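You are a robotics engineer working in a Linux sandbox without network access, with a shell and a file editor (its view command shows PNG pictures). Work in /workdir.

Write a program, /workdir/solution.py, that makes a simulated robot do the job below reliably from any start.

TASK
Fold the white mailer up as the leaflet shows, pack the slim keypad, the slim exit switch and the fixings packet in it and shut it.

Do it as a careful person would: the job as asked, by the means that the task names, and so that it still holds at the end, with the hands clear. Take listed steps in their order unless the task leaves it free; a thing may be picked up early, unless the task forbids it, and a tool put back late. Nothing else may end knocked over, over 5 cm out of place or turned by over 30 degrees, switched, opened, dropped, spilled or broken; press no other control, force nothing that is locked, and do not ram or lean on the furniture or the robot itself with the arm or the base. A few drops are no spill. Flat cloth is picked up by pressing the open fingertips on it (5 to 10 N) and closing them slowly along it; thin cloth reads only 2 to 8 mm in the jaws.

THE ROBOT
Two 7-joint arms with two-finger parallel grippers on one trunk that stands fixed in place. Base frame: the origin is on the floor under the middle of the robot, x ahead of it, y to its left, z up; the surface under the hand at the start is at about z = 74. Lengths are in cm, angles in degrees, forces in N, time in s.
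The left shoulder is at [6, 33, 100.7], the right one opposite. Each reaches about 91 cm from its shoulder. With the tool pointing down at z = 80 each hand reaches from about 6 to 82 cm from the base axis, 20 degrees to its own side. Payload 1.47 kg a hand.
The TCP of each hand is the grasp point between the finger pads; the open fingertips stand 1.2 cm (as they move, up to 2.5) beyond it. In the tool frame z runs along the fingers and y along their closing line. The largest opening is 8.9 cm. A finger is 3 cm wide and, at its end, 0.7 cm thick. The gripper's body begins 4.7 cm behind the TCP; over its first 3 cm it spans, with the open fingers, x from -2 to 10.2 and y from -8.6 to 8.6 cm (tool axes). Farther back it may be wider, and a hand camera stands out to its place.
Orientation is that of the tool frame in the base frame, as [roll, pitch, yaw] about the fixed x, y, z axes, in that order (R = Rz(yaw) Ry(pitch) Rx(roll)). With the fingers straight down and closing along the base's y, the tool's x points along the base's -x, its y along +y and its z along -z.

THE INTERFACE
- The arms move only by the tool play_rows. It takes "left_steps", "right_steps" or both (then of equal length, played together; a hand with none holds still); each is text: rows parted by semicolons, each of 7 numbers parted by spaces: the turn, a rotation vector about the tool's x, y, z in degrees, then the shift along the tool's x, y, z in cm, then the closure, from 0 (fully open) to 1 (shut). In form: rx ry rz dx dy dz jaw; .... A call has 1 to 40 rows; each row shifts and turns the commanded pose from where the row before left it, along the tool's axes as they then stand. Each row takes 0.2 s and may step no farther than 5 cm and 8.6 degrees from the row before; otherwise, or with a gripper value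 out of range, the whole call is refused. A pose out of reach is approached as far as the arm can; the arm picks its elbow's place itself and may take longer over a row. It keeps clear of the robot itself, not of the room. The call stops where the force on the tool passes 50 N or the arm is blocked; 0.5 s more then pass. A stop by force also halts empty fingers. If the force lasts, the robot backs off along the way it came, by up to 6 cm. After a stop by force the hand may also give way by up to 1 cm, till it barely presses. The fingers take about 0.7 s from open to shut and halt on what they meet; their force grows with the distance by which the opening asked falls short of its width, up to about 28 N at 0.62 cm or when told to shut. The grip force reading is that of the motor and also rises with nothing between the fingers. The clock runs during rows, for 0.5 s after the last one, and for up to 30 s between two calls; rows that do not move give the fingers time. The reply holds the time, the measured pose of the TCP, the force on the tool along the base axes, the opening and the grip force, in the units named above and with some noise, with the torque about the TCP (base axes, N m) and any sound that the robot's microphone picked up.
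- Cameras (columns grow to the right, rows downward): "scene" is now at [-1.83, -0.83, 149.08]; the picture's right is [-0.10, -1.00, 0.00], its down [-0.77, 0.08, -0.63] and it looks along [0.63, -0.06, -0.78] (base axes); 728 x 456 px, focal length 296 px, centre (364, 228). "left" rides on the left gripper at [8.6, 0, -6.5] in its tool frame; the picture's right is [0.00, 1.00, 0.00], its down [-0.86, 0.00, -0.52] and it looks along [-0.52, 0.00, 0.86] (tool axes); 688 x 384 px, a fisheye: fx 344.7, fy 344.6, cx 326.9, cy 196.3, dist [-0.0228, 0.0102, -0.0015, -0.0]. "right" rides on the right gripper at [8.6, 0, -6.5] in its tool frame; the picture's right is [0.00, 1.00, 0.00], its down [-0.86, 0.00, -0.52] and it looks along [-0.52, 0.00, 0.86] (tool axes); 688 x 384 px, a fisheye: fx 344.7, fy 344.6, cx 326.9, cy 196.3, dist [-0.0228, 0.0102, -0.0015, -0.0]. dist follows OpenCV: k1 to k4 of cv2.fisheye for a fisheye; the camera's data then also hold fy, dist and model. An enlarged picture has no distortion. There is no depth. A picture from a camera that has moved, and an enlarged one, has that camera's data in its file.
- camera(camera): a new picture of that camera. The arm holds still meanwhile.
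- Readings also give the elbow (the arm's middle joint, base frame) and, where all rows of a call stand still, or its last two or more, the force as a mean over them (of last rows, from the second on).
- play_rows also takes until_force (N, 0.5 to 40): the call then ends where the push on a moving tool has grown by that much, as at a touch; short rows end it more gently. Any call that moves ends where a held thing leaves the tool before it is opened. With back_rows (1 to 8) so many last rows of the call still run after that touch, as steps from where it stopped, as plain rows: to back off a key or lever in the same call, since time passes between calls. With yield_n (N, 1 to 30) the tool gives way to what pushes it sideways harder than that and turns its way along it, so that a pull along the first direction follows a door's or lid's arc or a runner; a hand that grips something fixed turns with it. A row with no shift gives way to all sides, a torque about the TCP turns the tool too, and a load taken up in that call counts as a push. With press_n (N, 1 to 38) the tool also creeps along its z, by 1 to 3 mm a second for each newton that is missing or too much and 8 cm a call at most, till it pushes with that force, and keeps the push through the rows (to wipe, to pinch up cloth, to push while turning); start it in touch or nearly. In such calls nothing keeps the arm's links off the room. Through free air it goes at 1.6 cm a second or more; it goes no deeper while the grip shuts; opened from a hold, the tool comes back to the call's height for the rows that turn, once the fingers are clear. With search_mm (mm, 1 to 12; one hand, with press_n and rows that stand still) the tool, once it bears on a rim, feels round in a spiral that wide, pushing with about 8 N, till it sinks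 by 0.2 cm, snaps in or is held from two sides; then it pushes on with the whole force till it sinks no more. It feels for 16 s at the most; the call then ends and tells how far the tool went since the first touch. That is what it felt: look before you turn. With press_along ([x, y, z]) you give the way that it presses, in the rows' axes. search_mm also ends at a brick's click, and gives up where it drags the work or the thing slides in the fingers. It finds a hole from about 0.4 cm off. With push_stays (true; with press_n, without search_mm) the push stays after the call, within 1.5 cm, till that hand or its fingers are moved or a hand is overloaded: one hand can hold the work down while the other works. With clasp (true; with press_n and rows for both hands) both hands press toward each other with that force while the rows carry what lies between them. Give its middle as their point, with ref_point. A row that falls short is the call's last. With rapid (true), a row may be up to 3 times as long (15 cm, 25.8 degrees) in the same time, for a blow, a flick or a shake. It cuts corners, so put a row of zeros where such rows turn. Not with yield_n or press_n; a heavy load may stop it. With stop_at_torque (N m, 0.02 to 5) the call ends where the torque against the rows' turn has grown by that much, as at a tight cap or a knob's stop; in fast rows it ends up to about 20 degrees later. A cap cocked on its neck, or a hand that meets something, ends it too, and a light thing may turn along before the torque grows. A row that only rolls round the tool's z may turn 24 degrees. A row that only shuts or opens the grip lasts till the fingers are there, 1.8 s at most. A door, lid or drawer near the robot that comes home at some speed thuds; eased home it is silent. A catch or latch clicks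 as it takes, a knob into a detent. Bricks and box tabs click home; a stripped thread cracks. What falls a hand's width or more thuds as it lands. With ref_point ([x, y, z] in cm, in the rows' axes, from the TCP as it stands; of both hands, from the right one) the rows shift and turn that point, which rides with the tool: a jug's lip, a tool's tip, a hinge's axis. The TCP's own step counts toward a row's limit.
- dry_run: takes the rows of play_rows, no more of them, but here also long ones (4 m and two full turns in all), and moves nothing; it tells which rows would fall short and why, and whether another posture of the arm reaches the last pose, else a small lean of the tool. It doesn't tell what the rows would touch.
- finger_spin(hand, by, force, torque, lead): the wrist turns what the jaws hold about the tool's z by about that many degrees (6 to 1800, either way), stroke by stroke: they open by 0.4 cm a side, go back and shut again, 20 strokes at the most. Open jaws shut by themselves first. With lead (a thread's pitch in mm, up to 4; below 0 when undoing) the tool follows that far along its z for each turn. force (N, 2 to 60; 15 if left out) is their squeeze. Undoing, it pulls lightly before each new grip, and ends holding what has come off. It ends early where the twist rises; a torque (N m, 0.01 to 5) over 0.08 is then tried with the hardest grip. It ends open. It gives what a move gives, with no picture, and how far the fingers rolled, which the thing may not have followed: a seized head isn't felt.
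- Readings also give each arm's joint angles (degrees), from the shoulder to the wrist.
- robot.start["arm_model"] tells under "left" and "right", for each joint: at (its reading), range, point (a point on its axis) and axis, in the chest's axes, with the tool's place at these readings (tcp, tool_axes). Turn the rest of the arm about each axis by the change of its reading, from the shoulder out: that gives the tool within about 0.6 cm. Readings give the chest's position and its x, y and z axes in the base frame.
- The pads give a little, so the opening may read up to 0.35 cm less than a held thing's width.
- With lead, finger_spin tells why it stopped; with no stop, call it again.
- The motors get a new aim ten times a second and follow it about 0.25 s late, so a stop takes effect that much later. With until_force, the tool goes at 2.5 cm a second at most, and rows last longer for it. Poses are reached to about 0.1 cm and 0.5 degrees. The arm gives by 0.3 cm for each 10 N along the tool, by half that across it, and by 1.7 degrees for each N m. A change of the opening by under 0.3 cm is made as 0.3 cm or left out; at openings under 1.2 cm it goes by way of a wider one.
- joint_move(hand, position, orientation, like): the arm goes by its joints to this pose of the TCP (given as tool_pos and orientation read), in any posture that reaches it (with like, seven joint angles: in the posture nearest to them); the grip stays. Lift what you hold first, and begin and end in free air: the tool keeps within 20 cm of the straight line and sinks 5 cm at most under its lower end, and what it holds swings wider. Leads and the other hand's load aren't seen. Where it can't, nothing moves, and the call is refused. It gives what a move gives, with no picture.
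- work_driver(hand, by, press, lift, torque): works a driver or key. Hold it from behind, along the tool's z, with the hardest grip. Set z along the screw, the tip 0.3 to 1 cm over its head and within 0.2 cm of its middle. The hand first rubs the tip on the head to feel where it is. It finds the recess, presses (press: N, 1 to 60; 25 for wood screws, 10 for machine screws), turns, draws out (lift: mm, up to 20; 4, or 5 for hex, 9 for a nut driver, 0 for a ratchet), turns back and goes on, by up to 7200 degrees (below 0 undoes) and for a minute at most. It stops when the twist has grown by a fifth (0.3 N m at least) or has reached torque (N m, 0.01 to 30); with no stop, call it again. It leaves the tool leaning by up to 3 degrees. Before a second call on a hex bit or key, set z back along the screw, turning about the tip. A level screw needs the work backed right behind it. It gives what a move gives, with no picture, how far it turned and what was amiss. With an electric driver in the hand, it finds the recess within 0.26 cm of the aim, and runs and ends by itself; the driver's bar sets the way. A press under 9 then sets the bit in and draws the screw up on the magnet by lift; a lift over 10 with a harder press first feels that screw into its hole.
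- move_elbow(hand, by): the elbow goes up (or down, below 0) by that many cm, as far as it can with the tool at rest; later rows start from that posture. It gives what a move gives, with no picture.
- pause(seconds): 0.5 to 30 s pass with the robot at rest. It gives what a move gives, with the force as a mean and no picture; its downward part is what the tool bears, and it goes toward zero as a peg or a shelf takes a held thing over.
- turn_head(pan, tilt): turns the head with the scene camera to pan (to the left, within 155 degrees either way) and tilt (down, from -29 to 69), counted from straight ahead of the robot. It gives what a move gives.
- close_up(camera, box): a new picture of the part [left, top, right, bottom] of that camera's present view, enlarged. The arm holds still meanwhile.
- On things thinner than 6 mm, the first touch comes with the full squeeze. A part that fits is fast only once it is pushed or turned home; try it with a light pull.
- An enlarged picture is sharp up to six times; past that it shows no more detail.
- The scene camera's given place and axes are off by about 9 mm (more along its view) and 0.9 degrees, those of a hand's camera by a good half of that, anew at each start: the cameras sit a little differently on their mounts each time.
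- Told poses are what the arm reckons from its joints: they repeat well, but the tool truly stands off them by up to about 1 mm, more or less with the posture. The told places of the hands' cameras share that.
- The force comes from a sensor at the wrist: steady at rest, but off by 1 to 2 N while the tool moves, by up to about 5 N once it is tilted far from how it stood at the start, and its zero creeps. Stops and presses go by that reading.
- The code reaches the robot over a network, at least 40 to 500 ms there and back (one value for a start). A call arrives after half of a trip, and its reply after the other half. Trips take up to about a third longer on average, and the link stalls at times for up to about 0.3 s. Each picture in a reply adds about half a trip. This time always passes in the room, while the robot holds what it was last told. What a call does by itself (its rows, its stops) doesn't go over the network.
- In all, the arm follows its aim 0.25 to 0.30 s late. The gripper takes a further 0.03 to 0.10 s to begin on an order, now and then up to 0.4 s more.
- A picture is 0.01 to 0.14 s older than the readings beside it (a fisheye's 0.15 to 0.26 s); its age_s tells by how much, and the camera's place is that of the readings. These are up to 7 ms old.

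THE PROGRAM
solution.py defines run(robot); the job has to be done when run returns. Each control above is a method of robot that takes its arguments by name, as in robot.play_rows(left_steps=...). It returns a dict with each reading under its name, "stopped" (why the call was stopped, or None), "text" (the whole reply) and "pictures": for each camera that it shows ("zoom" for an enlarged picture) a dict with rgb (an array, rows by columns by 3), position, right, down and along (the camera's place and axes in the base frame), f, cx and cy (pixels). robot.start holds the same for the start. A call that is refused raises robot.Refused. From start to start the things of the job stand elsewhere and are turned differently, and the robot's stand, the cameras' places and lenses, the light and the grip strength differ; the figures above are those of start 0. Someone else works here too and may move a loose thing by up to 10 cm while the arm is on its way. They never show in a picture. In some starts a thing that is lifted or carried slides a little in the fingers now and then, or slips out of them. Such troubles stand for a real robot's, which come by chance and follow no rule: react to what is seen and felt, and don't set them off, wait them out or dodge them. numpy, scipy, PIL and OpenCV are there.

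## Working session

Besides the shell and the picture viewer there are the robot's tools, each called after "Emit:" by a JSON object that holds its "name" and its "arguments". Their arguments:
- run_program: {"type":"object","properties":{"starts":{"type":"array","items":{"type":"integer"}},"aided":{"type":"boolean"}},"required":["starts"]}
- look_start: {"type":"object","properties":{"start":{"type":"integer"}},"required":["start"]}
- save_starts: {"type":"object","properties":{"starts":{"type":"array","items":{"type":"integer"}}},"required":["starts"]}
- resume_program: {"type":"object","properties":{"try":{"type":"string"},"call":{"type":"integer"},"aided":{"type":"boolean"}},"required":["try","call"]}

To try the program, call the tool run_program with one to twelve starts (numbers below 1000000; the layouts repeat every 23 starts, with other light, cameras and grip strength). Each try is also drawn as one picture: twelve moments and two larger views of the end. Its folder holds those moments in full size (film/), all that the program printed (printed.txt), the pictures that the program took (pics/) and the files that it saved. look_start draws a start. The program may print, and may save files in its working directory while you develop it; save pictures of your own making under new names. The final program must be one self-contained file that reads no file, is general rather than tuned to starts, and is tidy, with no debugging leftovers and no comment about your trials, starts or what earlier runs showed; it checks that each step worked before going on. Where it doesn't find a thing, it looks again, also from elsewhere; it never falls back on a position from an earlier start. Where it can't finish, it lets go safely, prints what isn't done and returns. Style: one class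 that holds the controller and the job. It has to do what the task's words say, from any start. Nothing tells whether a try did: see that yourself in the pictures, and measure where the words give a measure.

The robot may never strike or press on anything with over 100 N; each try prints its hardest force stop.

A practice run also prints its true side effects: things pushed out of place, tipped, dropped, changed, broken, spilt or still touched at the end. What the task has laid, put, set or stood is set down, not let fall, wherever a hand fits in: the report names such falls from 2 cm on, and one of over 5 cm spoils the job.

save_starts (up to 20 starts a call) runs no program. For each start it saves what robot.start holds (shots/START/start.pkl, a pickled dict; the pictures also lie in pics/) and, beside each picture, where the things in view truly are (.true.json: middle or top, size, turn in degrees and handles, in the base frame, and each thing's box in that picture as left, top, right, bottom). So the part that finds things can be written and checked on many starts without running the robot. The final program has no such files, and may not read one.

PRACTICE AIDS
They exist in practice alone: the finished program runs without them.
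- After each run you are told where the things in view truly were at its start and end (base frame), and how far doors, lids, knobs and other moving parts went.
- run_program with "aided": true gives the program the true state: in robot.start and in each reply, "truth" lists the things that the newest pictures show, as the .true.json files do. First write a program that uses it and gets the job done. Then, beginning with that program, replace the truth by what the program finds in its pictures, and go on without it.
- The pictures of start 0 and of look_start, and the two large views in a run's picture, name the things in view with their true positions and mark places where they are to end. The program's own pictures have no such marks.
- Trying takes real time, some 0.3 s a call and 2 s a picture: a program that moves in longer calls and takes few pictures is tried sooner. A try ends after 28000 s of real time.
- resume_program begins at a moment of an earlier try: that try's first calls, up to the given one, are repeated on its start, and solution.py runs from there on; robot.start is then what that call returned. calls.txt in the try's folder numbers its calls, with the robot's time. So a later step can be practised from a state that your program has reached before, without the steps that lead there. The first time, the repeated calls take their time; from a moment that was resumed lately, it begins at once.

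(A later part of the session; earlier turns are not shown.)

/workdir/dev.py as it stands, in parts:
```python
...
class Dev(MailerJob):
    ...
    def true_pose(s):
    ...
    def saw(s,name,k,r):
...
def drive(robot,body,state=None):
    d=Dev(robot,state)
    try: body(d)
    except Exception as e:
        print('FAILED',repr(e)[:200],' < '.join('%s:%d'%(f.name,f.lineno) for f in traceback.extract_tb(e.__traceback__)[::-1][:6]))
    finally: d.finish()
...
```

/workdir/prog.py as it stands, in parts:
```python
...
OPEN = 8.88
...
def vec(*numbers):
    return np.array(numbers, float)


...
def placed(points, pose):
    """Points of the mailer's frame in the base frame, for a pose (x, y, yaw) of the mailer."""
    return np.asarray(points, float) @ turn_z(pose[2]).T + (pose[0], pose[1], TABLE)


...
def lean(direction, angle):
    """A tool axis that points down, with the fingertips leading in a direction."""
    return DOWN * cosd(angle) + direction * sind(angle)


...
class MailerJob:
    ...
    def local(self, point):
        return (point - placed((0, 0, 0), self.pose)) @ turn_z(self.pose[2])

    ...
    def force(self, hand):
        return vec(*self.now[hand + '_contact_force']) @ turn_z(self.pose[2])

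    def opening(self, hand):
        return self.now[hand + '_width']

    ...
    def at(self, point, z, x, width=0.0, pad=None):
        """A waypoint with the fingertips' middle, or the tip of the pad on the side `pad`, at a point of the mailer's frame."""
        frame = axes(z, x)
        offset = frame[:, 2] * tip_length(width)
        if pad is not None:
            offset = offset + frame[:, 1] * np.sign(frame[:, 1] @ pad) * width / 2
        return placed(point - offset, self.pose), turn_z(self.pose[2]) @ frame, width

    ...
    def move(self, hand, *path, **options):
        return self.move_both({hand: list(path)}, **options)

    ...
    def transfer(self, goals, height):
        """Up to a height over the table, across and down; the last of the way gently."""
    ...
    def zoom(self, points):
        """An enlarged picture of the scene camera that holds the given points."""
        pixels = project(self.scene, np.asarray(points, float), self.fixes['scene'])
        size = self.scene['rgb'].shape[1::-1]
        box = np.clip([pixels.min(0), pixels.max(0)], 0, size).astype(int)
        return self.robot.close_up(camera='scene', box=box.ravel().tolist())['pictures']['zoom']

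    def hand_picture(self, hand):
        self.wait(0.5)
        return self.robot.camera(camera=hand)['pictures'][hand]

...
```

View /workdir/runs/072_start112/film.png

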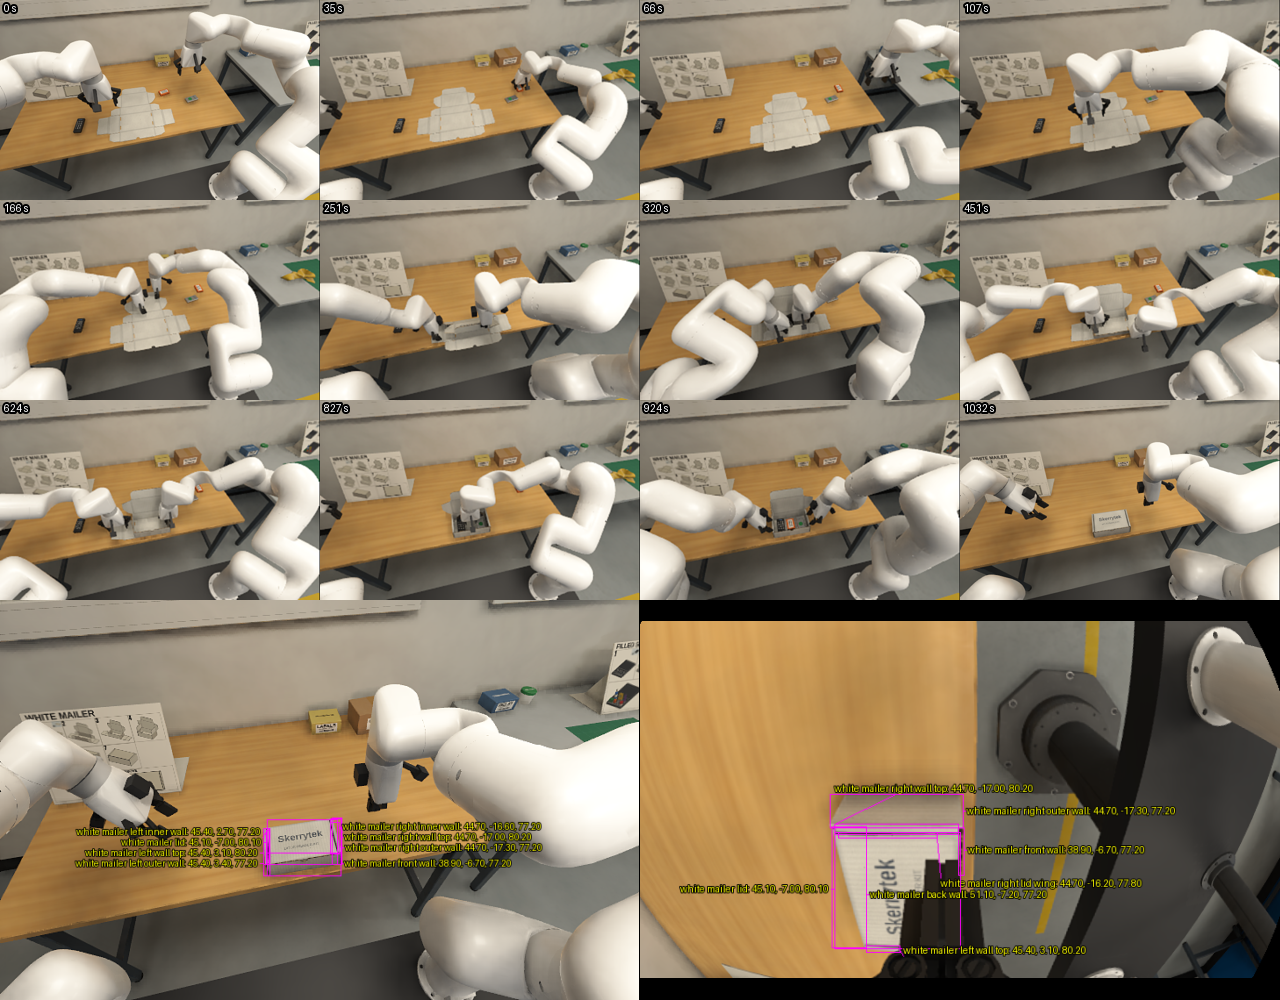

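```bash
cd /workdir && cat dev.py drv.py summ.py; nproc
```

```text
"""Development wrapper: logs every call against the truth."""
import sys,pickle,traceback,os,time,hashlib
import numpy as np
import prog
from prog import *
np.set_printoptions(suppress=True,precision=2,linewidth=200)
LOC={'white mailer':(0,0),'left inner wall':(-20.08,0),'right inner wall':(20.08,0),'left outer wall':(-13.37,0),'right outer wall':(13.37,0),'left wall top':(-16.77,0),'right wall top':(16.77,0)}
def short(n): return ''.join(w[0] for w in n.split()).upper()
class Spy:
    def __init__(s,robot,dev): s.r=robot; s.dev=dev; s.start=robot.start; s.Refused=robot.Refused; s.n=0
    def __getattr__(s,name):
        f=getattr(s.r,name)
        def call(**k):
            s.n+=1
            r=f(**k); s.dev.saw(name,k,r); return r
        return call
class Dev(MailerJob):
    def __init__(s,robot,state=None):
        s.T={}; s.logf=open('log.txt','w'); s.last=''; s.pics=[]; s.base=0
        s.note(robot.start)
        super().__init__(Spy(robot,s) if 'pictures' in robot.start and 'scene' in robot.start['pictures'] else s.fake(robot))
        if state: s.restore(*state)
    def fake(s,robot):
        spy=Spy(robot,s); spy.start=dict(robot.start,pictures=robot.camera(camera='scene')['pictures']); return spy
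    KEEP=('width','fixes','pose','edges','calibrated','carrier','progress','bench','origin')
    def restore(s,run,call):
        S=pickle.load(open('/workdir/runs/%s/states.pkl'%run,'rb')); s.__dict__.update(S[call]); s.base=call
        if s.holder: s.holder=(getattr(s,s.holder[0]),s.holder[1])
        for h in SIDE:
            if abs(s.width[h]-s.opening(h))>0.7: s.width[h]=min(s.opening(h),OPEN)
    def note(s,r):
        s.fresh={t['name'].replace('white mailer ',''):t for t in r.get('truth') or []}
        for n,t in s.fresh.items():
            if n in s.T and (n=='white mailer' or n.split()[0] in('slim','fixings')) and not (getattr(s,'carrier',None) and n.endswith(s.origin[0])):
                d=np.linalg.norm(vec(*t['centre'])-s.T[n]['centre'])
                if d>1.5: s.log('   JUMP',n,s.T[n]['centre'],'->',t['centre'],'yaw',t['yaw'],'tilt',t.get('tilt'))
        s.T.update(s.fresh)
    def true_pose(s):
        T=s.fresh
        if 'white mailer' not in T: return None
        m=T['white mailer']; c=vec(*m['centre'][:2]); est=[]
        for a,b in (('left outer wall','right outer wall'),('left wall top','right wall top'),('left inner wall','right inner wall')):
            if a in T and b in T:
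                d=vec(*T[b]['centre'][:2])-T[a]['centre'][:2]; est.append((np.degrees(np.arctan2(d[1],d[0])),np.linalg.norm(d)**2))
        y=m['yaw']+(np.average([wrap(e[0]-m['yaw']) for e in est],weights=[e[1] for e in est]) if est else 0)
        return vec(*c,y)
    def log(s,*a): print(*a,file=s.logf,flush=True)
    def where(s):
        fr=[f for f in traceback.extract_stack() if f.filename.endswith('prog.py') and f.name not in ('run','move','move_both','shift','take','<dictcomp>','attempt','<lambda>')]
        return '/'.join(f.name for f in fr[-2:])+':%d'%(fr[-1].lineno if fr else 0)
    def saw(s,name,k,r):
        s.note(r)
        if not hasattr(s,'now'): return
        n=s.base+s.robot.n
        if 'left_tool_pos' not in r:
            if name in('close_up','camera'): s.pics.append((n,s.where(),list(r['pictures'].values())[0],s.true_pose(),s.pose.copy(),dict(s.fixes),s.edges))
            return
        s.now=r
        hands=[h for h in SIDE if h+'_steps' in k or k.get('hand')==h] or list(SIDE)
        f=lambda v,d=1:' '.join('%.*f'%(d,x) for x in v)
        tp=s.true_pose(); keep=s.pose
        if tp is not None: s.pose=tp
        line=' '.join('%s[%s] F[%s] w%.2f g%.0f'%(h[0].upper(),f(s.tip(h)),f(s.force(h)),s.opening(h),r[h+'_grasp_force']) for h in hands); s.pose=keep
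        ang=' '.join('%s=%.0f'%(short(m),x['now']) for m,x in sorted(s.fresh.items()) if 'now' in x and abs(x['now'])>2 and abs(x['now']-90)>2.5)
        if getattr(s,'exact',0): ang=' '.join('%s=%.1f'%(short(m),x['now']) for m,x in sorted(s.fresh.items()) if 'now' in x and abs(x['now'])>0.4)
        extra=[l[:150] for l in r['text'].split('\n') if l.startswith('heard') or 'out of reach' in l]
        if r['stopped'] and 'as much as was asked' not in r['stopped']: extra.append('STOP '+r['stopped'][:90])
        q=' q'+' '.join(f(r[h+'_joint angles'],0) for h in hands)
        s.log(n,'t%.0f'%r['time_s'],s.where(),line,'M',f(tp) if tp is not None else '',ang,*extra,'|',q)
        s.pending=n
    def snapshot(s):
        if not hasattr(s,'states'): s.states={}
        s.states[s.base+s.robot.n]={k:(v.copy() if hasattr(v,'copy') else v) for k,v in s.__dict__.items() if k in s.KEEP}
        s.states[s.base+s.robot.n]['holder']=s.holder and (s.holder[0].__name__,s.holder[1])
    def move_both(s,*a,**k):
        try: return super().move_both(*a,**k)
        finally: s.snapshot()
    def wait(s,t): super().wait(t); s.snapshot()
    def report(s,tag,ok=True):
        tp=s.true_pose()
        if tp is not None:
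            e=(s.pose-tp)[:2]@turn_z(tp[2])[:2,:2]
            s.log('   SEE',s.where(),tag,'' if ok else 'FAILED','err u %.2f v %.2f yaw %.1f'%(*e,wrap(s.pose[2]-tp[2])))
    def measure(s):
        old=s.pose; ok=False
        try: r=super().measure(); ok=s.pose is not old; return r
        finally: s.report('measure',ok)
    def attempt(s,what,*a):
        s.snapshot(); s.log('STEP',what,'@',s.base+s.robot.n); return super().attempt(what,*a)
    def retreat(s): s.log('RETREAT',repr(sys.exc_info()[1])[:150]); super().retreat()
    def wood_share(s,p,pts):
        r=super().wood_share(p,pts)
        if r>0.02: s.log('   WOOD',s.where(),'%.2f'%r)
        return r
    def offset_in_hand(s,hand,name):
        t=[t for n,t in s.T.items() if n.endswith(name)]
        if t: s.log('   INHAND true',(vec(*t[0]['centre'])-placed((0,0,0),s.pose))@turn_z(s.pose[2])-s.tip(hand),'yaw',wrap(t[0]['yaw']-s.pose[2]),'tilt',t[0].get('tilt'))
        r=super().offset_in_hand(hand,name); s.log('   INHAND seen %.2f'%r); return r
    def start_at(s,name):
        steps=s.steps(); k=[i for i,x in enumerate(steps) if name in x[0]][0]; return steps[k:]
    def anchor(s,h): super().anchor(h); s.report('anchor')
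    def survey_blank(s,p):
        r=super().survey_blank(p); s.report('survey bench %s'%s.bench); return r
    def calibrate(s):
        super().calibrate(); s.report('calibrated')
    def clear_hands(s):
        super().clear_hands(); s.exact=1
        for pts in ([(u,v,z) for u in (-11,11) for v in (-7,7) for z in (0,7)],[(u,v,z) for u in (-4,4) for v in (-7,3) for z in (3,7)]):
            s.zoom(placed(pts,s.pose)); s.log('   END',' '.join('%s=%.1f'%(short(m),x['now']) for m,x in sorted(s.fresh.items()) if 'now' in x))
    def finish(s):
        pickle.dump(getattr(s,'states',{}),open('states.pkl','wb')); pickle.dump(s.pics,open('pics.pkl','wb'))
def drive(robot,body,state=None):
    d=Dev(robot,state)
    try: body(d)
    except Exception as e:
        print('FAILED',repr(e)[:200],' < '.join('%s:%d'%(f.name,f.lineno) for f in traceback.extract_tb(e.__traceback__)[::-1][:6]))
    finally: d.finish()
def resume(robot,run,step,last=None):
    import re
    call=[int(l.split('@')[1]) for l in open('/workdir/runs/%s/log.txt'%run) if l.startswith('STEP') and step in l][0]
    def body(d):
        for st in d.start_at(step):
            if not d.attempt(*st): print('gave up',st[0]); return
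            if last and last in st[0]: return
    drive(robot,body,(run,call))
import sys; sys.path.insert(0,'/workdir')
from dev import *
def run(robot): drive(robot,lambda d:d.run())
"""summ.py RUN : key lines per try"""
import sys,glob,re
def ang(l,k):
    m=re.search(r' %s=(-?\d+)'%k,l); return m.group(1) if m else '.'
for d in sorted(glob.glob(f'/workdir/runs/{sys.argv[1]}*'),key=lambda p:int(p.split('start')[-1].split('_')[0])):
    try: L=open(d+'/log.txt').read().split('\n')
    except FileNotFoundError: continue
    L=[l.split('|')[0] for l in L if l]
    def find(p): return [l for l in L if re.search(p,l)]
    def after(p,k,n=1):
        out=[]
        for i,l in enumerate(L):
            if re.search(p,l):
                nx=[x for x in L[i+1:] if x[0].isdigit()]
                out.append('/'.join(ang(l,q)+'>'+(ang(nx[n-1],q) if len(nx)>=n else '') for q in k if ang(l,q)!='.'))
        return ' '.join(out)
    cal=find('calibrated')
    see=[tuple(map(float,re.findall(r'-?\d+\.\d+',l.split('err')[1]))) for l in find('SEE.*(measure|anchor)')]
    w=[max(see,key=lambda e:abs(e[k]))[k] for k in range(3)] if see else ''
    print('##',d.split('/')[-1],[l for l in L if l[0].isdigit()][-1].split()[:3],'cal',cal[0].split('err')[1] if cal else '-','worst',w,'measfail',len(find('measure FAILED')),'strokes',len(find('slide_blank/transfer')),'parks',len(find('clear_table/set_down'))//2)
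    print('   BW',' '.join(ang(l,'BW') for l in find('raise_back:')[-6:]),'FW',after('raise_front/wait',['FW']),'ears',' '.join(after('fold_ear/wait',[k]).split()[0] if after('fold_ear/wait',[k]).split() else '-' for k in ('LBE','LFE','RBE','RFE')),
      'OW',after('raise_side/wait',['ROW','LOW']),'rollF',[max([float(np) for l in find('(roll|curl)_side:.* %s\\['%h) for np in re.findall(r'\d+\.\d',re.search(r'F\[(.*?)\]',l).group(1))] or [0]) for h in 'RL'],
      'clicks',[l.split()[2].split('/')[0][:9]+'*%d'%l.count('click') for l in find('click')],'wings',after('fold_wing/wait',['LLW','RLW']),'flap',after('fold_flap/wait',['TF'],2))
    shown=[]
    for i,l in enumerate(L):
        if re.search('STOP (?!.*held thing)|out of reach|thud|RETREAT|JUMP',l):
            nx=next((x for x in L[i:] if x[0].isdigit()),'')
            if 'JUMP' in l and re.search('slide_blank|spread',nx): continue
            t=re.sub(r' [LR]\[.*?( (STOP|heard|left hand|right hand))',r'\1',l).replace('out of reach, approached as far as the arm can','OOR')
            shown.append('   ! '+t.strip()[:170]+((' <'+' '.join(nx.split()[:3:2])) if not l[0].isdigit() else ''))
    print('\n'.join(shown[:7]+(['   ! ...%d more'%(len(shown)-7)] if len(shown)>7 else [])),end='\n' if shown else '')
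    print('   wood',[l.split()[1].split('/')[0][-9:]+l.split()[2] for l in find('WOOD')],'inhand',[re.sub(r'.*true \[ *\S+ +(\S+).*',r'\1',l).replace('   INHAND seen ','s') for l in find('INHAND')])
    fm=[tuple(map(float,re.search(r' M (\S+) (\S+) (\S+)',l).groups())) for l in find('raise_front.* M \\d')]
    if fm: print('   frontslip %.1f %.1f'%(fm[-1][0]-fm[0][0],fm[-1][2]-fm[0][2]),'lifts',len(find('lift_edge/wait')),'curl',after('curl_side/wait',['RWT','LWT']),'slack',len(find('square_again')),'drags',len(find('roll_side/press')),'near',len(find('drag/touch')),'held',[ang(l,'FW')+'/'+ang(l,'BW') for l in find('hold_side/press')[:1]],'END',[x.strip()[4:] for x in find('END')[-1:]])
    p=open(d+'/printed.txt').read().strip()
    if p: print('   P',p[-200:])
2
```

```bash
cd /workdir && python - <<'E'
from PIL import Image
r='runs/072_start112/pics/'
ims=[Image.open(r+n+'.png').convert('RGB') for n in ('357_zoom','366_zoom','382_zoom','405_zoom')]
print([i.size for i in ims])
ims=[i.crop((i.width*0.25,i.height*0.25,i.width*0.75,i.height*0.9)).resize((640,480),Image.LANCZOS) for i in ims]
o=Image.new('RGB',(1280,960))
for k,i in enumerate(ims): o.paste(i,(k%2*640,k//2*480))
o.save('pics/x112.png')
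E
cp drv.py solution.py
```

```text
[(728, 456), (728, 456), (728, 456), (728, 456)]
```

View /workdir/pics/x112.png

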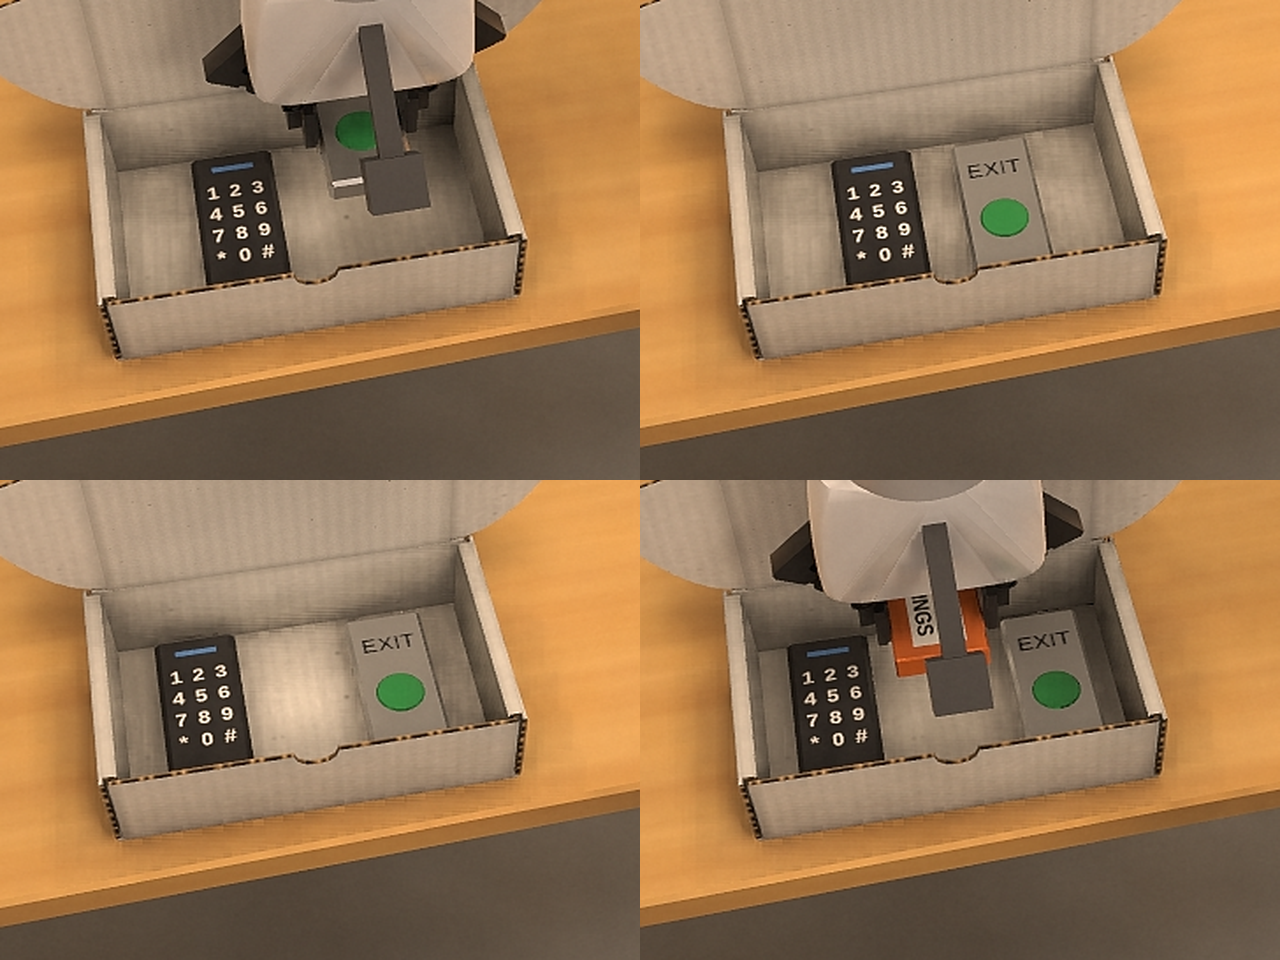

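Emit:
{"name": "run_program", "arguments": {"starts": [112], "aided": true}}

```text
start 112: the program ran to its end; ended at 1010 s after 407 calls; force stops 0; side effects: none; picture: runs/073_start112/film.png
truly, at the start (base frame, cm): white mailer middle [50.3, 1.2, 74.1], turned -92.0 degrees; slim keypad middle [54.0, 34.9, 74.8], turned -97.0 degrees; white mailer inside top [50.7, 1.2, 74.3], turned -92.0 degrees; slim exit switch middle [59.8, -38.0, 74.8], turned -170.0 degrees; fixings packet middle [70.2, -21.0, 74.8], turned 12.0 degrees; white mailer left front ear middle [41.8, 14.3, 74.1], turned to -0.0 degrees (shut 90.0, open 0.0); white mailer left outer wall middle [50.8, 14.6, 74.1], turned to 0.0 degrees (shut 90.0, open 0.0); white mailer left wall top middle [51.0, 18.0, 74.1], turned to 0.0 degrees (shut 90.0, open 0.0); white mailer left inner wall middle [51.1, 21.3, 74.1], turned to 0.0 degrees (shut 90.0, open 0.0); white mailer front wall middle [41.2, 1.5, 74.1], turned to 0.0 degrees (shut 90.0, open 0.0); white mailer left back ear middle [59.9, 13.6, 74.1], turned to 0.0 degrees (shut 90.0, open 0.0); white mailer right inner wall middle [49.6, -18.9, 74.1], turned to 0.0 degrees (shut 90.0, open 0.0); white mailer right wall top middle [49.7, -15.6, 74.1], turned to 0.0 degrees (shut 90.0, open 0.0); white mailer back wall middle [59.5, 0.8, 74.1], turned to -0.0 degrees (shut 90.0, open 0.0); white mailer right back ear middle [58.9, -11.9, 74.1], turned to 0.0 degrees (shut 90.0, open 0.0); white mailer right outer wall middle [49.8, -12.2, 74.1], turned to 0.0 degrees (shut 90.0, open 0.0)
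truly, at the end (base frame, cm): white mailer middle [45.0, -7.3, 74.1], turned -91.0 degrees; slim keypad middle [45.6, -1.0, 75.1], turned -91.0 degrees; white mailer right wall top middle [44.8, -17.3, 80.2], turned to 92.2 degrees (shut 90.0, open 0.0); white mailer right lid wing middle [44.8, -16.5, 77.8], turned to 89.0 degrees (shut 90.0, open 0.0); white mailer right outer wall middle [44.8, -17.6, 77.2], turned to 89.6 degrees (shut 90.0, open 0.0); white mailer right inner wall middle [44.8, -16.9, 77.2], turned to 87.1 degrees (shut 90.0, open 0.0); white mailer right back ear middle [48.2, -17.3, 77.0], turned to 89.6 degrees (shut 90.0, open 0.0); white mailer lid middle [45.0, -7.3, 80.1], turned to 90.5 degrees (shut 90.0, open 0.0); white mailer left wall top middle [45.2, 2.8, 80.2], turned to 92.8 degrees (shut 90.0, open 0.0); white mailer tuck flap middle [39.1, -7.1, 77.2], turned to 89.1 degrees (shut 90.0, open 0.0); white mailer front wall middle [38.8, -7.1, 77.2], turned to 89.1 degrees (shut 90.0, open 0.0); white mailer back wall middle [51.1, -7.4, 77.2], turned to 91.2 degrees (shut 90.0, open 0.0); white mailer left outer wall middle [45.2, 3.1, 77.2], turned to 89.6 degrees (shut 90.0, open 0.0); white mailer left lid wing middle [45.2, 2.0, 77.8], turned to 89.0 degrees (shut 90.0, open 0.0); white mailer left inner wall middle [45.2, 2.4, 77.2], turned to 86.5 degrees (shut 90.0, open 0.0)
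truly, parts that move: white mailer left front ear turns from 90 (shut) to 0 (open) degrees: -0 at the start, -0 to 144 on the way, 89.5 at the end; white mailer left outer wall turns from 90 (shut) to 0 (open) degrees: 0 at the start, -2.6 to 90.5 on the way, 89.6 at the end; white mailer left wall top turns from 90 (shut) to 0 (open) degrees: 0 at the start, -0.2 to 99.7 on the way, 92.8 at the end; white mailer left inner wall turns from 90 (shut) to 0 (open) degrees: 0 at the start, 0 to 109.1 on the way, 86.5 at the end; white mailer front wall turns from 90 (shut) to 0 (open) degrees: 0 at the start, 0 to 134 on the way, 89.1 at the end; white mailer left back ear turns from 90 (shut) to 0 (open) degrees: 0 at the start, -4.4 to 143.6 on the way, 89.6 at the end; white mailer right inner wall turns from 90 (shut) to 0 (open) degrees: 0 at the start, 0 to 109.5 on the way, 87.1 at the end; white mailer right wall top turns from 90 (shut) to 0 (open) degrees: 0 at the start, 0 to 99 on the way, 92.2 at the end
The mailer is folded, packed and shut.
```

```bash
cd /workdir && cp prog.py solution.py && for d in runs/073_start112 runs/071_* runs/070_* runs/067_*; do echo $d; grep -E "spread" $d/log.txt | cut -d'|' -f1 | cut -c1-140 | sed -n 3,4p; done
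```

```text
runs/073_start112
330 t804 pack/spread:720 R[0.1 0.5 1.3] F[-0.6 -0.0 0.3] w0.00 g23 M 44.9 -7.1 -90.9 LIW=86 LWT=93 RIW=87 
331 t809 pack/spread:722 R[0.1 0.4 3.4] F[-0.0 0.2 0.0] w4.99 g0 M 44.9 -7.1 -90.9 LIW=86 LWT=93 RIW=87 
runs/071_start151
338 t828 pack/spread:720 R[0.1 0.3 1.2] F[0.8 -0.4 0.5] w0.00 g14 M 49.1 -6.6 -92.8 LIW=86 LWT=93 RIW=86 RWT=94 
339 t833 pack/spread:722 R[0.2 0.2 3.4] F[0.5 0.4 -0.7] w4.97 g0 M 49.1 -6.6 -92.8 LIW=86 LWT=93 RIW=86 RWT=94 
runs/071_start153
340 t865 pack/spread:720 R[0.1 0.3 1.2] F[-0.5 0.5 1.4] w0.00 g20 M 49.1 -6.5 -92.8 LIW=86 LWT=93 RIW=87 
341 t871 pack/spread:722 R[0.1 0.2 3.4] F[-0.4 -0.2 -0.1] w5.02 g0 M 49.1 -6.5 -92.7 LIW=86 LWT=93 RIW=87 
runs/071_start75
327 t785 pack/spread:720 R[-0.1 0.4 1.2] F[1.2 -0.1 3.1] w0.00 g22 M 44.9 -7.2 -89.1 LIW=86 LWT=93 RIW=86 RWT=93 
328 t789 pack/spread:722 R[-0.0 0.4 3.4] F[0.6 -0.3 0.2] w4.96 g0 M 44.9 -7.2 -89.1 LIW=86 LWT=93 RIW=86 RWT=93 
runs/071_start76
412 t1018 pack/spread:720 R[0.1 0.2 1.3] F[0.3 0.5 4.1] w0.00 g21 M 44.2 -7.1 -91.4 LIW=86 LWT=93 RWT=87 
413 t1024 pack/spread:722 R[0.2 0.0 3.3] F[0.3 0.1 1.0] w4.95 g0 M 44.2 -7.1 -91.4 LIW=86 LWT=93 RWT=87 
runs/071_start77
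330 t806 pack/spread:720 R[0.0 0.3 1.2] F[0.3 -0.4 2.1] w0.00 g22 M 44.4 -8.1 -90.0 LIW=86 LWT=93 RIW=87 
331 t813 pack/spread:722 R[0.1 0.4 3.4] F[-0.1 -0.4 -0.5] w5.00 g0 M 44.4 -8.1 -90.0 LIW=86 LWT=93 RIW=87 
runs/071_start94
378 t906 pack/spread:720 R[0.0 0.3 1.2] F[0.3 0.3 0.8] w0.00 g22 M 44.6 -7.4 -89.1 LIW=86 LWT=93 
379 t911 pack/spread:722 R[0.1 0.2 3.5] F[0.8 0.2 0.5] w5.00 g0 M 44.7 -7.3 -89.1 LIW=86 LWT=93 
runs/070_start105
338 t838 pack/spread:720 R[0.0 0.4 1.3] F[-0.2 -0.1 0.3] w0.00 g21 M 48.7 -6.2 -92.8 LIW=86 LWT=93 RIW=87 RWT=93 
339 t845 pack/spread:722 R[0.2 0.3 3.5] F[-0.5 0.3 0.1] w5.05 g0 M 48.7 -6.2 -92.8 LIW=86 LWT=93 RIW=87 RWT=93 
runs/070_start128
347 t954 pack/spread:720 R[-0.1 0.3 1.3] F[0.7 -0.4 1.2] w0.00 g20 M 49.1 -6.9 -92.9 LIW=86 LWT=93 
348 t959 pack/spread:722 R[0.2 0.3 3.5] F[0.7 0.4 0.2] w4.99 g0 M 49.1 -6.9 -92.9 LIW=86 LWT=93 
runs/070_start130
340 t830 pack/spread:720 R[-0.1 0.3 1.2] F[-0.7 -1.3 4.2] w0.00 g23 M 48.8 -6.6 -93.1 LIW=86 LWT=93 RIW=87 
341 t835 pack/spread:722 R[-0.0 0.2 3.3] F[-1.0 -0.4 1.1] w4.96 g0 M 48.8 -6.6 -93.2 LIW=86 LWT=93 RIW=87 
runs/070_start72
346 t814 pack/spread:720 R[-0.0 0.3 1.2] F[-0.6 0.1 2.7] w0.00 g23 M 44.5 -7.4 -96.4 LIW=86 LWT=94 
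347 t818 pack/spread:722 R[-0.0 0.2 3.4] F[-0.2 0.1 0.3] w5.04 g0 M 44.5 -7.4 -96.4 LIW=86 LWT=94 
runs/070_start73
329 t781 pack/spread:720 R[0.0 0.2 1.3] F[0.1 -0.5 2.3] w0.00 g20 M 44.5 -7.6 -89.1 LIW=86 LWT=93 
330 t786 pack/spread:722 R[0.0 0.2 3.5] F[-0.4 -0.4 0.3] w5.05 g0 M 44.5 -7.6 -89.2 LIW=86 LWT=93 
runs/070_start74
366 t950 pack/spread:720 R[0.0 0.3 1.2] F[-0.3 1.1 1.0] w0.00 g21 M 44.4 -6.7 -88.6 LIW=86 LWT=93 RIW=87 RWT=93 
367 t954 pack/spread:722 R[0.0 0.2 3.4] F[-0.1 0.9 0.5] w5.04 g0 M 44.4 -6.7 -88.6 LIW=86 LWT=93 RIW=87 RWT=93 
runs/067_start49
396 t955 pack/spread:719 R[-0.0 0.2 1.2] F[-0.4 0.8 0.9] w0.00 g23 M 44.3 -6.7 -93.7 LIW=86 LWT=93 
397 t961 pack/spread:721 R[-0.1 0.2 3.4] F[-0.3 0.7 -0.1] w5.03 g0 M 44.3 -6.8 -93.7 LIW=86 LWT=93 
runs/067_start64
340 t914 pack/spread:719 R[-0.1 0.3 1.3] F[0.6 -0.6 2.4] w0.00 g23 M 44.9 -6.8 -92.3 LIW=85 LWT=94 RIW=87 
341 t919 pack/spread:721 R[0.2 0.3 3.3] F[-0.1 -0.0 -0.4] w4.97 g0 M 44.9 -6.8 -92.3 LIW=85 LWT=94 RIW=87 
runs/067_start65
357 t863 pack/spread:719 R[0.0 0.3 1.2] F[0.5 0.4 0.8] w0.00 g23 M 44.7 -7.0 -92.9 LIW=86 LWT=93 
358 t868 pack/spread:721 R[0.1 0.2 3.4] F[0.5 0.2 -0.2] w5.03 g0 M 44.7 -7.0 -92.9 LIW=86 LWT=93 
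runs/067_start66
323 t818 pack/spread:719 R[-0.0 0.4 1.2] F[0.4 0.8 2.8] w0.00 g22 M 44.0 -6.7 -90.9 LIW=86 LWT=93 
324 t823 pack/spread:721 R[0.2 0.2 3.4] F[0.1 0.0 0.3] w5.00 g0 M 44.0 -6.7 -90.9 LIW=86 LWT=93 
runs/067_start67
339 t867 pack/spread:719 R[0.1 0.4 1.2] F[2.3 -0.2 3.3] w0.00 g21 M 44.2 -7.0 -93.3 LIW=86 LWT=93 
340 t873 pack/spread:721 R[0.2 0.4 3.3] F[1.0 0.4 0.5] w5.00 g0 M 44.2 -7.0 -93.3 LIW=86 LWT=93 
runs/067_start68
356 t839 pack/spread:719 R[0.1 0.5 1.3] F[-0.1 1.7 3.1] w0.00 g21 M 44.3 -7.9 -89.7 LIW=86 LWT=93 
357 t844 pack/spread:721 R[-0.1 0.3 3.3] F[-0.1 1.0 -0.3] w5.04 g0 M 44.3 -7.9 -89.7 LIW=86 LWT=93 
runs/067_start69
339 t842 pack/spread:719 R[-0.1 0.3 1.2] F[0.5 0.0 0.7] w0.00 g21 M 44.2 -6.4 -92.2 LIW=86 LWT=93 RIW=86 RWT=94 
340 t847 pack/spread:721 R[0.0 0.2 3.4] F[0.4 0.0 -0.7] w5.00 g0 M 44.2 -6.4 -92.1 LIW=86 LWT=93 RIW=86 RWT=94 
runs/067_start70
382 t1041 pack/spread:719 R[0.1 0.3 1.3] F[0.2 -0.7 3.1] w0.00 g21 M 44.4 -7.5 -90.6 LIW=86 LWT=93 RIW=87 
383 t1046 pack/spread:721 R[0.1 0.3 3.3] F[-0.6 -0.2 -0.4] w4.97 g0 M 44.4 -7.5 -90.6 LIW=86 LWT=93 RIW=87 
runs/067_start71
391 t975 pack/spread:719 R[0.2 0.3 1.2] F[-0.1 0.0 -0.4] w0.00 g20 M 44.5 -7.7 -89.7 LIW=86 LWT=93 RIW=87 
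392 t980 pack/spread:721 R[0.2 0.3 3.5] F[-0.5 -0.3 -0.7] w5.03 g0 M 44.5 -7.7 -89.7 LIW=86 LWT=93 RIW=87 
```

```bash
cd /workdir && cat > solution.py <<'E'
import sys; sys.path.insert(0,'/workdir')
from dev import *
def body(d):
    d.saw('pause',{},d.robot.pause(seconds=0.5))
    d.zoom([(x,y,74) for x in (32,58) for y in (-22,8)])
    d.pose=d.true_pose(); d.width['right']=0
    def show():
        print('tip',d.tip('right'),'F',d.force('right'),'w',d.opening('right'),'g',d.now['right_grasp_force'],
              [(n[:9],d.local(vec(*t['centre'])),t['yaw'],t.get('tilt')) for n,t in d.T.items() if n.startswith('slim')])
    show()
    tip=d.tip('right'); h=tip[2]+0.1
    spot=lambda w:d.at((tip[0],tip[1],h),lean(V,8),-V,w)
    ws=np.linspace(0.4,6.3,15)
    try:
        d.move('right',*[spot(w) for w in ws])
    except Setback as e: print(e)
    d.zoom([(x,y,74) for x in (32,58) for y in (-22,8)])
    show()
def run(robot): drive(robot,body)
E
```

```text
(no output)
```

Emit:
{"name": "resume_program", "arguments": {"try": "072_start112", "call": 321, "aided": true}}

```text
start 112: the program ran to its end; ended at 794 s after 5 calls; force stops 1, the hardest at 50 N; side effects: none; picture: runs/074_start112/film.png
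truly, at the start (base frame, cm): white mailer middle [50.3, 1.2, 74.1], turned -92.0 degrees; slim keypad middle [54.0, 34.9, 74.8], turned -97.0 degrees; white mailer inside top [50.7, 1.2, 74.3], turned -92.0 degrees; slim exit switch middle [59.8, -38.0, 74.8], turned -170.0 degrees; fixings packet middle [70.2, -21.0, 74.8], turned 12.0 degrees; white mailer left front ear middle [41.8, 14.3, 74.1], turned to -0.0 degrees (shut 90.0, open 0.0); white mailer left outer wall middle [50.8, 14.6, 74.1], turned to 0.0 degrees (shut 90.0, open 0.0); white mailer left wall top middle [51.0, 18.0, 74.1], turned to 0.0 degrees (shut 90.0, open 0.0); white mailer left inner wall middle [51.1, 21.3, 74.1], turned to 0.0 degrees (shut 90.0, open 0.0); white mailer front wall middle [41.2, 1.5, 74.1], turned to 0.0 degrees (shut 90.0, open 0.0); white mailer left back ear middle [59.9, 13.6, 74.1], turned to 0.0 degrees (shut 90.0, open 0.0); white mailer right inner wall middle [49.6, -18.9, 74.1], turned to 0.0 degrees (shut 90.0, open 0.0); white mailer right wall top middle [49.7, -15.6, 74.1], turned to 0.0 degrees (shut 90.0, open 0.0); white mailer back wall middle [59.5, 0.8, 74.1], turned to -0.0 degrees (shut 90.0, open 0.0); white mailer right back ear middle [58.9, -11.9, 74.1], turned to 0.0 degrees (shut 90.0, open 0.0); white mailer right outer wall middle [49.8, -12.2, 74.1], turned to 0.0 degrees (shut 90.0, open 0.0)
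truly, at the end (base frame, cm): white mailer middle [45.0, -6.8, 74.1], turned -91.0 degrees; slim keypad middle [45.6, -0.7, 75.1], turned -91.0 degrees; white mailer inside top [45.4, -6.8, 74.3], turned -91.0 degrees; slim exit switch middle [45.4, -12.9, 75.1], turned -91.0 degrees; fixings packet middle [68.6, -47.0, 74.8], turned 90.0 degrees; white mailer back wall middle [51.2, -7.0, 77.2], turned to 89.3 degrees (shut 90.0, open 0.0); white mailer front wall middle [38.8, -6.7, 77.2], turned to 89.3 degrees (shut 90.0, open 0.0); white mailer right inner wall middle [44.7, -16.5, 77.2], turned to 86.8 degrees (shut 90.0, open 0.0); white mailer left inner wall middle [45.2, 2.8, 77.2], turned to 85.7 degrees (shut 90.0, open 0.0); white mailer right outer wall middle [44.7, -17.2, 77.2], turned to 89.5 degrees (shut 90.0, open 0.0); white mailer right wall top middle [44.7, -16.8, 80.2], turned to 92.5 degrees (shut 90.0, open 0.0); white mailer left outer wall middle [45.2, 3.5, 77.2], turned to 89.6 degrees (shut 90.0, open 0.0); white mailer right back ear middle [48.2, -16.9, 77.1], turned to 89.5 degrees (shut 90.0, open 0.0); white mailer left wall top middle [45.2, 3.2, 80.2], turned to 93.6 degrees (shut 90.0, open 0.0); white mailer right front ear middle [41.3, -16.7, 77.1], turned to 89.5 degrees (shut 90.0, open 0.0); white mailer left back ear middle [48.7, 3.1, 77.1], turned to 89.5 degrees (shut 90.0, open 0.0)
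truly, parts that move: white mailer left front ear turns from 90 (shut) to 0 (open) degrees: -0 at the start, -0 to 144.4 on the way, 89.5 at the end; white mailer left outer wall turns from 90 (shut) to 0 (open) degrees: 0 at the start, -2.7 to 90.4 on the way, 89.6 at the end; white mailer left wall top turns from 90 (shut) to 0 (open) degrees: 0 at the start, 0 to 99.5 on the way, 93.6 at the end; white mailer left inner wall turns from 90 (shut) to 0 (open) degrees: 0 at the start, 0 to 100 on the way, 85.7 at the end; white mailer front wall turns from 90 (shut) to 0 (open) degrees: 0 at the start, 0 to 132.6 on the way, 89.3 at the end; white mailer left back ear turns from 90 (shut) to 0 (open) degrees: 0 at the start, -4.5 to 141.9 on the way, 89.5 at the end; white mailer right inner wall turns from 90 (shut) to 0 (open) degrees: 0 at the start, 0 to 109.5 on the way, 86.8 at the end; white mailer right wall top turns from 90 (shut) to 0 (open) degrees: 0 at the start, -0.2 to 98.7 on the way, 92.5 at the end
tip [0.08 0.49 1.27] F [-0.89 -0.22  0.2 ] w 0.0 g 0.1 [('slim keyp', array([-3.41,  0.31,  1.1 ]), -92.0, 0), ('slim exit', array([3.29, 0.48, 1.1 ]), -92.0, 0)]
tip [0.12 0.54 1.32] F [-0.1  0.1  0. ] w 6.31 g 0.0 [('slim keyp', array([-6.11,  0.45,  1.1 ]), -91.0, 0), ('slim exit', array([6.09, 0.55, 1.1 ]), -91.0, 0)]
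```

```bash
cd /workdir && cp prog.py solution.py && cut -c1-260 runs/074_start112/log.txt; tail -8 runs/074_start112/calls.txt; cat runs/074_start112/printed.txt | cut -c1-200
```

```text
1 t790 :0 L[-58.7 -1.5 26.0] F[0.0 0.0 -0.1] w8.84 g0 R[0.1 0.5 1.3] F[-0.9 -0.2 0.2] w0.00 g0 M 45.0 -6.8 -91.4 LIW=86 LWT=94 RIW=87 |  q-102 68 117 113 -58 104 -160 149 -40 -113 129 -65 46 -98
1 t790 :0 L[-58.7 -1.5 26.0] F[0.0 0.0 -0.1] w8.84 g0 R[0.1 0.5 1.3] F[-0.9 -0.2 0.2] w0.00 g0 M 45.0 -6.8 -91.4 LIW=86 LWT=94 RIW=87 |  q-102 68 117 113 -58 104 -160 149 -40 -113 129 -65 46 -98
   JUMP slim keypad [45.4, -3.4, 75.1] -> [45.6, -0.7, 75.1] yaw -91.0 tilt 0
   JUMP slim exit switch [45.4, -10.1, 75.1] -> [45.4, -12.9, 75.1] yaw -91.0 tilt 0
3 t794 :0 R[0.1 0.5 1.3] F[-0.1 0.1 0.0] w6.31 g0 M 45.0 -6.8 -91.4 LIW=86 LWT=94 RIW=87 |  q149 -41 -113 129 -66 46 -98
319 783.5 s play_rows
320 786.4 s play_rows
321 788.6 s play_rows
322 788.7 s camera
323 789.9 s pause
324 790.0 s close_up
325 793.8 s play_rows
326 793.9 s close_up
tip [0.08 0.49 1.27] F [-0.89 -0.22  0.2 ] w 0.0 g 0.1 [('slim keyp', array([-3.41,  0.31,  1.1 ]), -92.0, 0), ('slim exit', array([3.29, 0.48, 1.1 ]), -92.0, 0)]
tip [0.12 0.54 1.32] F [-0.1  0.1  0. ] w 6.31 g 0.0 [('slim keyp', array([-6.11,  0.45,  1.1 ]), -91.0, 0), ('slim exit', array([6.09, 0.55, 1.1 ]), -91.0, 0)]
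```

```bash
cd /workdir && cat > solution.py <<'E'
import sys; sys.path.insert(0,'/workdir')
from dev import *
def body(d):
    d.saw('pause',{},d.robot.pause(seconds=0.5))
    d.zoom([(x,y,74) for x in (32,58) for y in (-22,8)])
    d.pose=d.true_pose(); d.width['right']=0
    def show(t=''):
        print(t,'tip',d.tip('right'),'F',d.force('right'),'M',d.now['right_moment'],'g',d.now['right_grasp_force'])
    show()
    tip=d.tip('right')
    spot=lambda h:d.at((tip[0],tip[1],h),lean(V,8),-V,0)
    for k in range(2):
        try: print(d.move('right',spot(1.1),step=0.4,until_force=4))
        except Setback as e: print(e)
        show('call')
        d.move('right',spot(3.5),spot(3.5))
    for h in (2.2,1.8,1.5,1.3,1.15,1.0,0.85):
        try: d.move('right',spot(h),spot(h),spot(h),spot(h),step=0.3)
        except Setback as e: print(e)
        show(h)
    d.zoom(placed([(u,v,z) for u in (-11,11) for v in (-12,7) for z in (0,12)],d.pose))
    d.transfer({'left':d.at((-24,-10,8),lean(U,60),Z,OPEN)},20)
    d.hand_picture('left')
def run(robot): drive(robot,body)
E
```

```text
(no output)
```

Emit:
{"name": "resume_program", "arguments": {"try": "072_start112", "call": 320, "aided": true}}

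```text
start 112: the program ran to its end; ended at 813 s after 18 calls; force stops 0; side effects: mb keypad is still touched; picture: runs/075_start112/film.png
truly, at the start (base frame, cm): white mailer middle [50.3, 1.2, 74.1], turned -92.0 degrees; slim keypad middle [54.0, 34.9, 74.8], turned -97.0 degrees; white mailer inside top [50.7, 1.2, 74.3], turned -92.0 degrees; slim exit switch middle [59.8, -38.0, 74.8], turned -170.0 degrees; fixings packet middle [70.2, -21.0, 74.8], turned 12.0 degrees; white mailer left front ear middle [41.8, 14.3, 74.1], turned to -0.0 degrees (shut 90.0, open 0.0); white mailer left outer wall middle [50.8, 14.6, 74.1], turned to 0.0 degrees (shut 90.0, open 0.0); white mailer left wall top middle [51.0, 18.0, 74.1], turned to 0.0 degrees (shut 90.0, open 0.0); white mailer left inner wall middle [51.1, 21.3, 74.1], turned to 0.0 degrees (shut 90.0, open 0.0); white mailer front wall middle [41.2, 1.5, 74.1], turned to 0.0 degrees (shut 90.0, open 0.0); white mailer left back ear middle [59.9, 13.6, 74.1], turned to 0.0 degrees (shut 90.0, open 0.0); white mailer right inner wall middle [49.6, -18.9, 74.1], turned to 0.0 degrees (shut 90.0, open 0.0); white mailer right wall top middle [49.7, -15.6, 74.1], turned to 0.0 degrees (shut 90.0, open 0.0); white mailer back wall middle [59.5, 0.8, 74.1], turned to -0.0 degrees (shut 90.0, open 0.0); white mailer right back ear middle [58.9, -11.9, 74.1], turned to 0.0 degrees (shut 90.0, open 0.0); white mailer right outer wall middle [49.8, -12.2, 74.1], turned to 0.0 degrees (shut 90.0, open 0.0)
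truly, at the end (base frame, cm): white mailer middle [45.0, -6.8, 74.1], turned -91.0 degrees; slim keypad middle [45.5, -3.5, 75.1], turned -92.0 degrees; white mailer inside top [45.4, -6.8, 74.3], turned -91.0 degrees; slim exit switch middle [45.4, -10.1, 75.1], turned -92.0 degrees; fixings packet middle [68.6, -47.0, 74.8], turned 90.0 degrees; white mailer back wall middle [51.2, -7.0, 77.2], turned to 89.3 degrees (shut 90.0, open 0.0); white mailer front wall middle [38.8, -6.6, 77.2], turned to 89.3 degrees (shut 90.0, open 0.0); white mailer left inner wall middle [45.2, 2.8, 77.2], turned to 85.7 degrees (shut 90.0, open 0.0); white mailer right inner wall middle [44.7, -16.4, 77.2], turned to 86.8 degrees (shut 90.0, open 0.0); white mailer left wall top middle [45.2, 3.2, 80.2], turned to 93.6 degrees (shut 90.0, open 0.0); white mailer left outer wall middle [45.2, 3.5, 77.2], turned to 89.6 degrees (shut 90.0, open 0.0); white mailer right wall top middle [44.7, -16.8, 80.2], turned to 92.5 degrees (shut 90.0, open 0.0); white mailer right outer wall middle [44.7, -17.2, 77.2], turned to 89.5 degrees (shut 90.0, open 0.0); white mailer lid middle [51.2, -7.0, 86.2], turned to 0.9 degrees (shut 90.0, open 0.0); white mailer left lid wing middle [51.5, 4.5, 86.4], turned to 0.0 degrees (shut 90.0, open 0.0); white mailer right lid wing middle [50.9, -18.4, 86.4], turned to 0.1 degrees (shut 90.0, open 0.0)
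truly, parts that move: white mailer left front ear turns from 90 (shut) to 0 (open) degrees: -0 at the start, -0 to 144.4 on the way, 89.5 at the end; white mailer left outer wall turns from 90 (shut) to 0 (open) degrees: 0 at the start, -2.7 to 90.4 on the way, 89.6 at the end; white mailer left wall top turns from 90 (shut) to 0 (open) degrees: 0 at the start, 0 to 99.5 on the way, 93.6 at the end; white mailer left inner wall turns from 90 (shut) to 0 (open) degrees: 0 at the start, 0 to 100 on the way, 85.7 at the end; white mailer front wall turns from 90 (shut) to 0 (open) degrees: 0 at the start, 0 to 132.6 on the way, 89.3 at the end; white mailer left back ear turns from 90 (shut) to 0 (open) degrees: 0 at the start, -4.5 to 141.9 on the way, 89.5 at the end; white mailer right inner wall turns from 90 (shut) to 0 (open) degrees: 0 at the start, 0 to 109.5 on the way, 86.8 at the end; white mailer right wall top turns from 90 (shut) to 0 (open) degrees: 0 at the start, -0.2 to 98.7 on the way, 92.5 at the end
 tip [0.03 0.45 3.55] F [-0.1  0.2  0.1] M [0.02, 0.03, -0.01] g 21.7
True
call tip [0.05 0.52 1.25] F [-0.29 -0.41  0.5 ] M [-0.03, -0.04, 0.0] g 22.0
False
call tip [0.04 0.5  1.25] F [-0.1 -0.   2.1] M [-0.03, -0.01, 0.0] g 21.8
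2.2 tip [0.04 0.41 2.25] F [-0.39 -0.31  0.5 ] M [-0.05, -0.02, -0.02] g 21.9
1.8 tip [0.03 0.48 1.78] F [-0.2 -0.1  0. ] M [0.0, 0.01, -0.02] g 22.2
1.5 tip [-0.02  0.45  1.5 ] F [-0.5   0.19  0.2 ] M [-0.05, 0.04, -0.02] g 21.6
1.3 tip [0.03 0.44 1.25] F [-0.2 -0.1  0.4] M [-0.01, 0.0, -0.02] g 22.1
1.15 tip [0.03 0.44 1.25] F [ 0.31 -0.59  2.8 ] M [-0.01, 0.03, -0.01] g 22.0
1.0 tip [-0.08  0.53  1.26] F [ 0.23 -1.09  7.  ] M [0.01, 0.02, -0.02] g 22.1
0.85 tip [-0.08  0.52  1.27] F [ 1.84 -1.75 15.4 ] M [0.05, 0.04, 0.02] g 22.3
```

```bash
cd /workdir && cp prog.py solution.py && ls runs/075_start112/pics
```

```text
370_scene.json
370_scene.png
372_zoom.json
372_zoom.png
384_zoom.json
384_zoom.png
387_left.json
387_left.png
```

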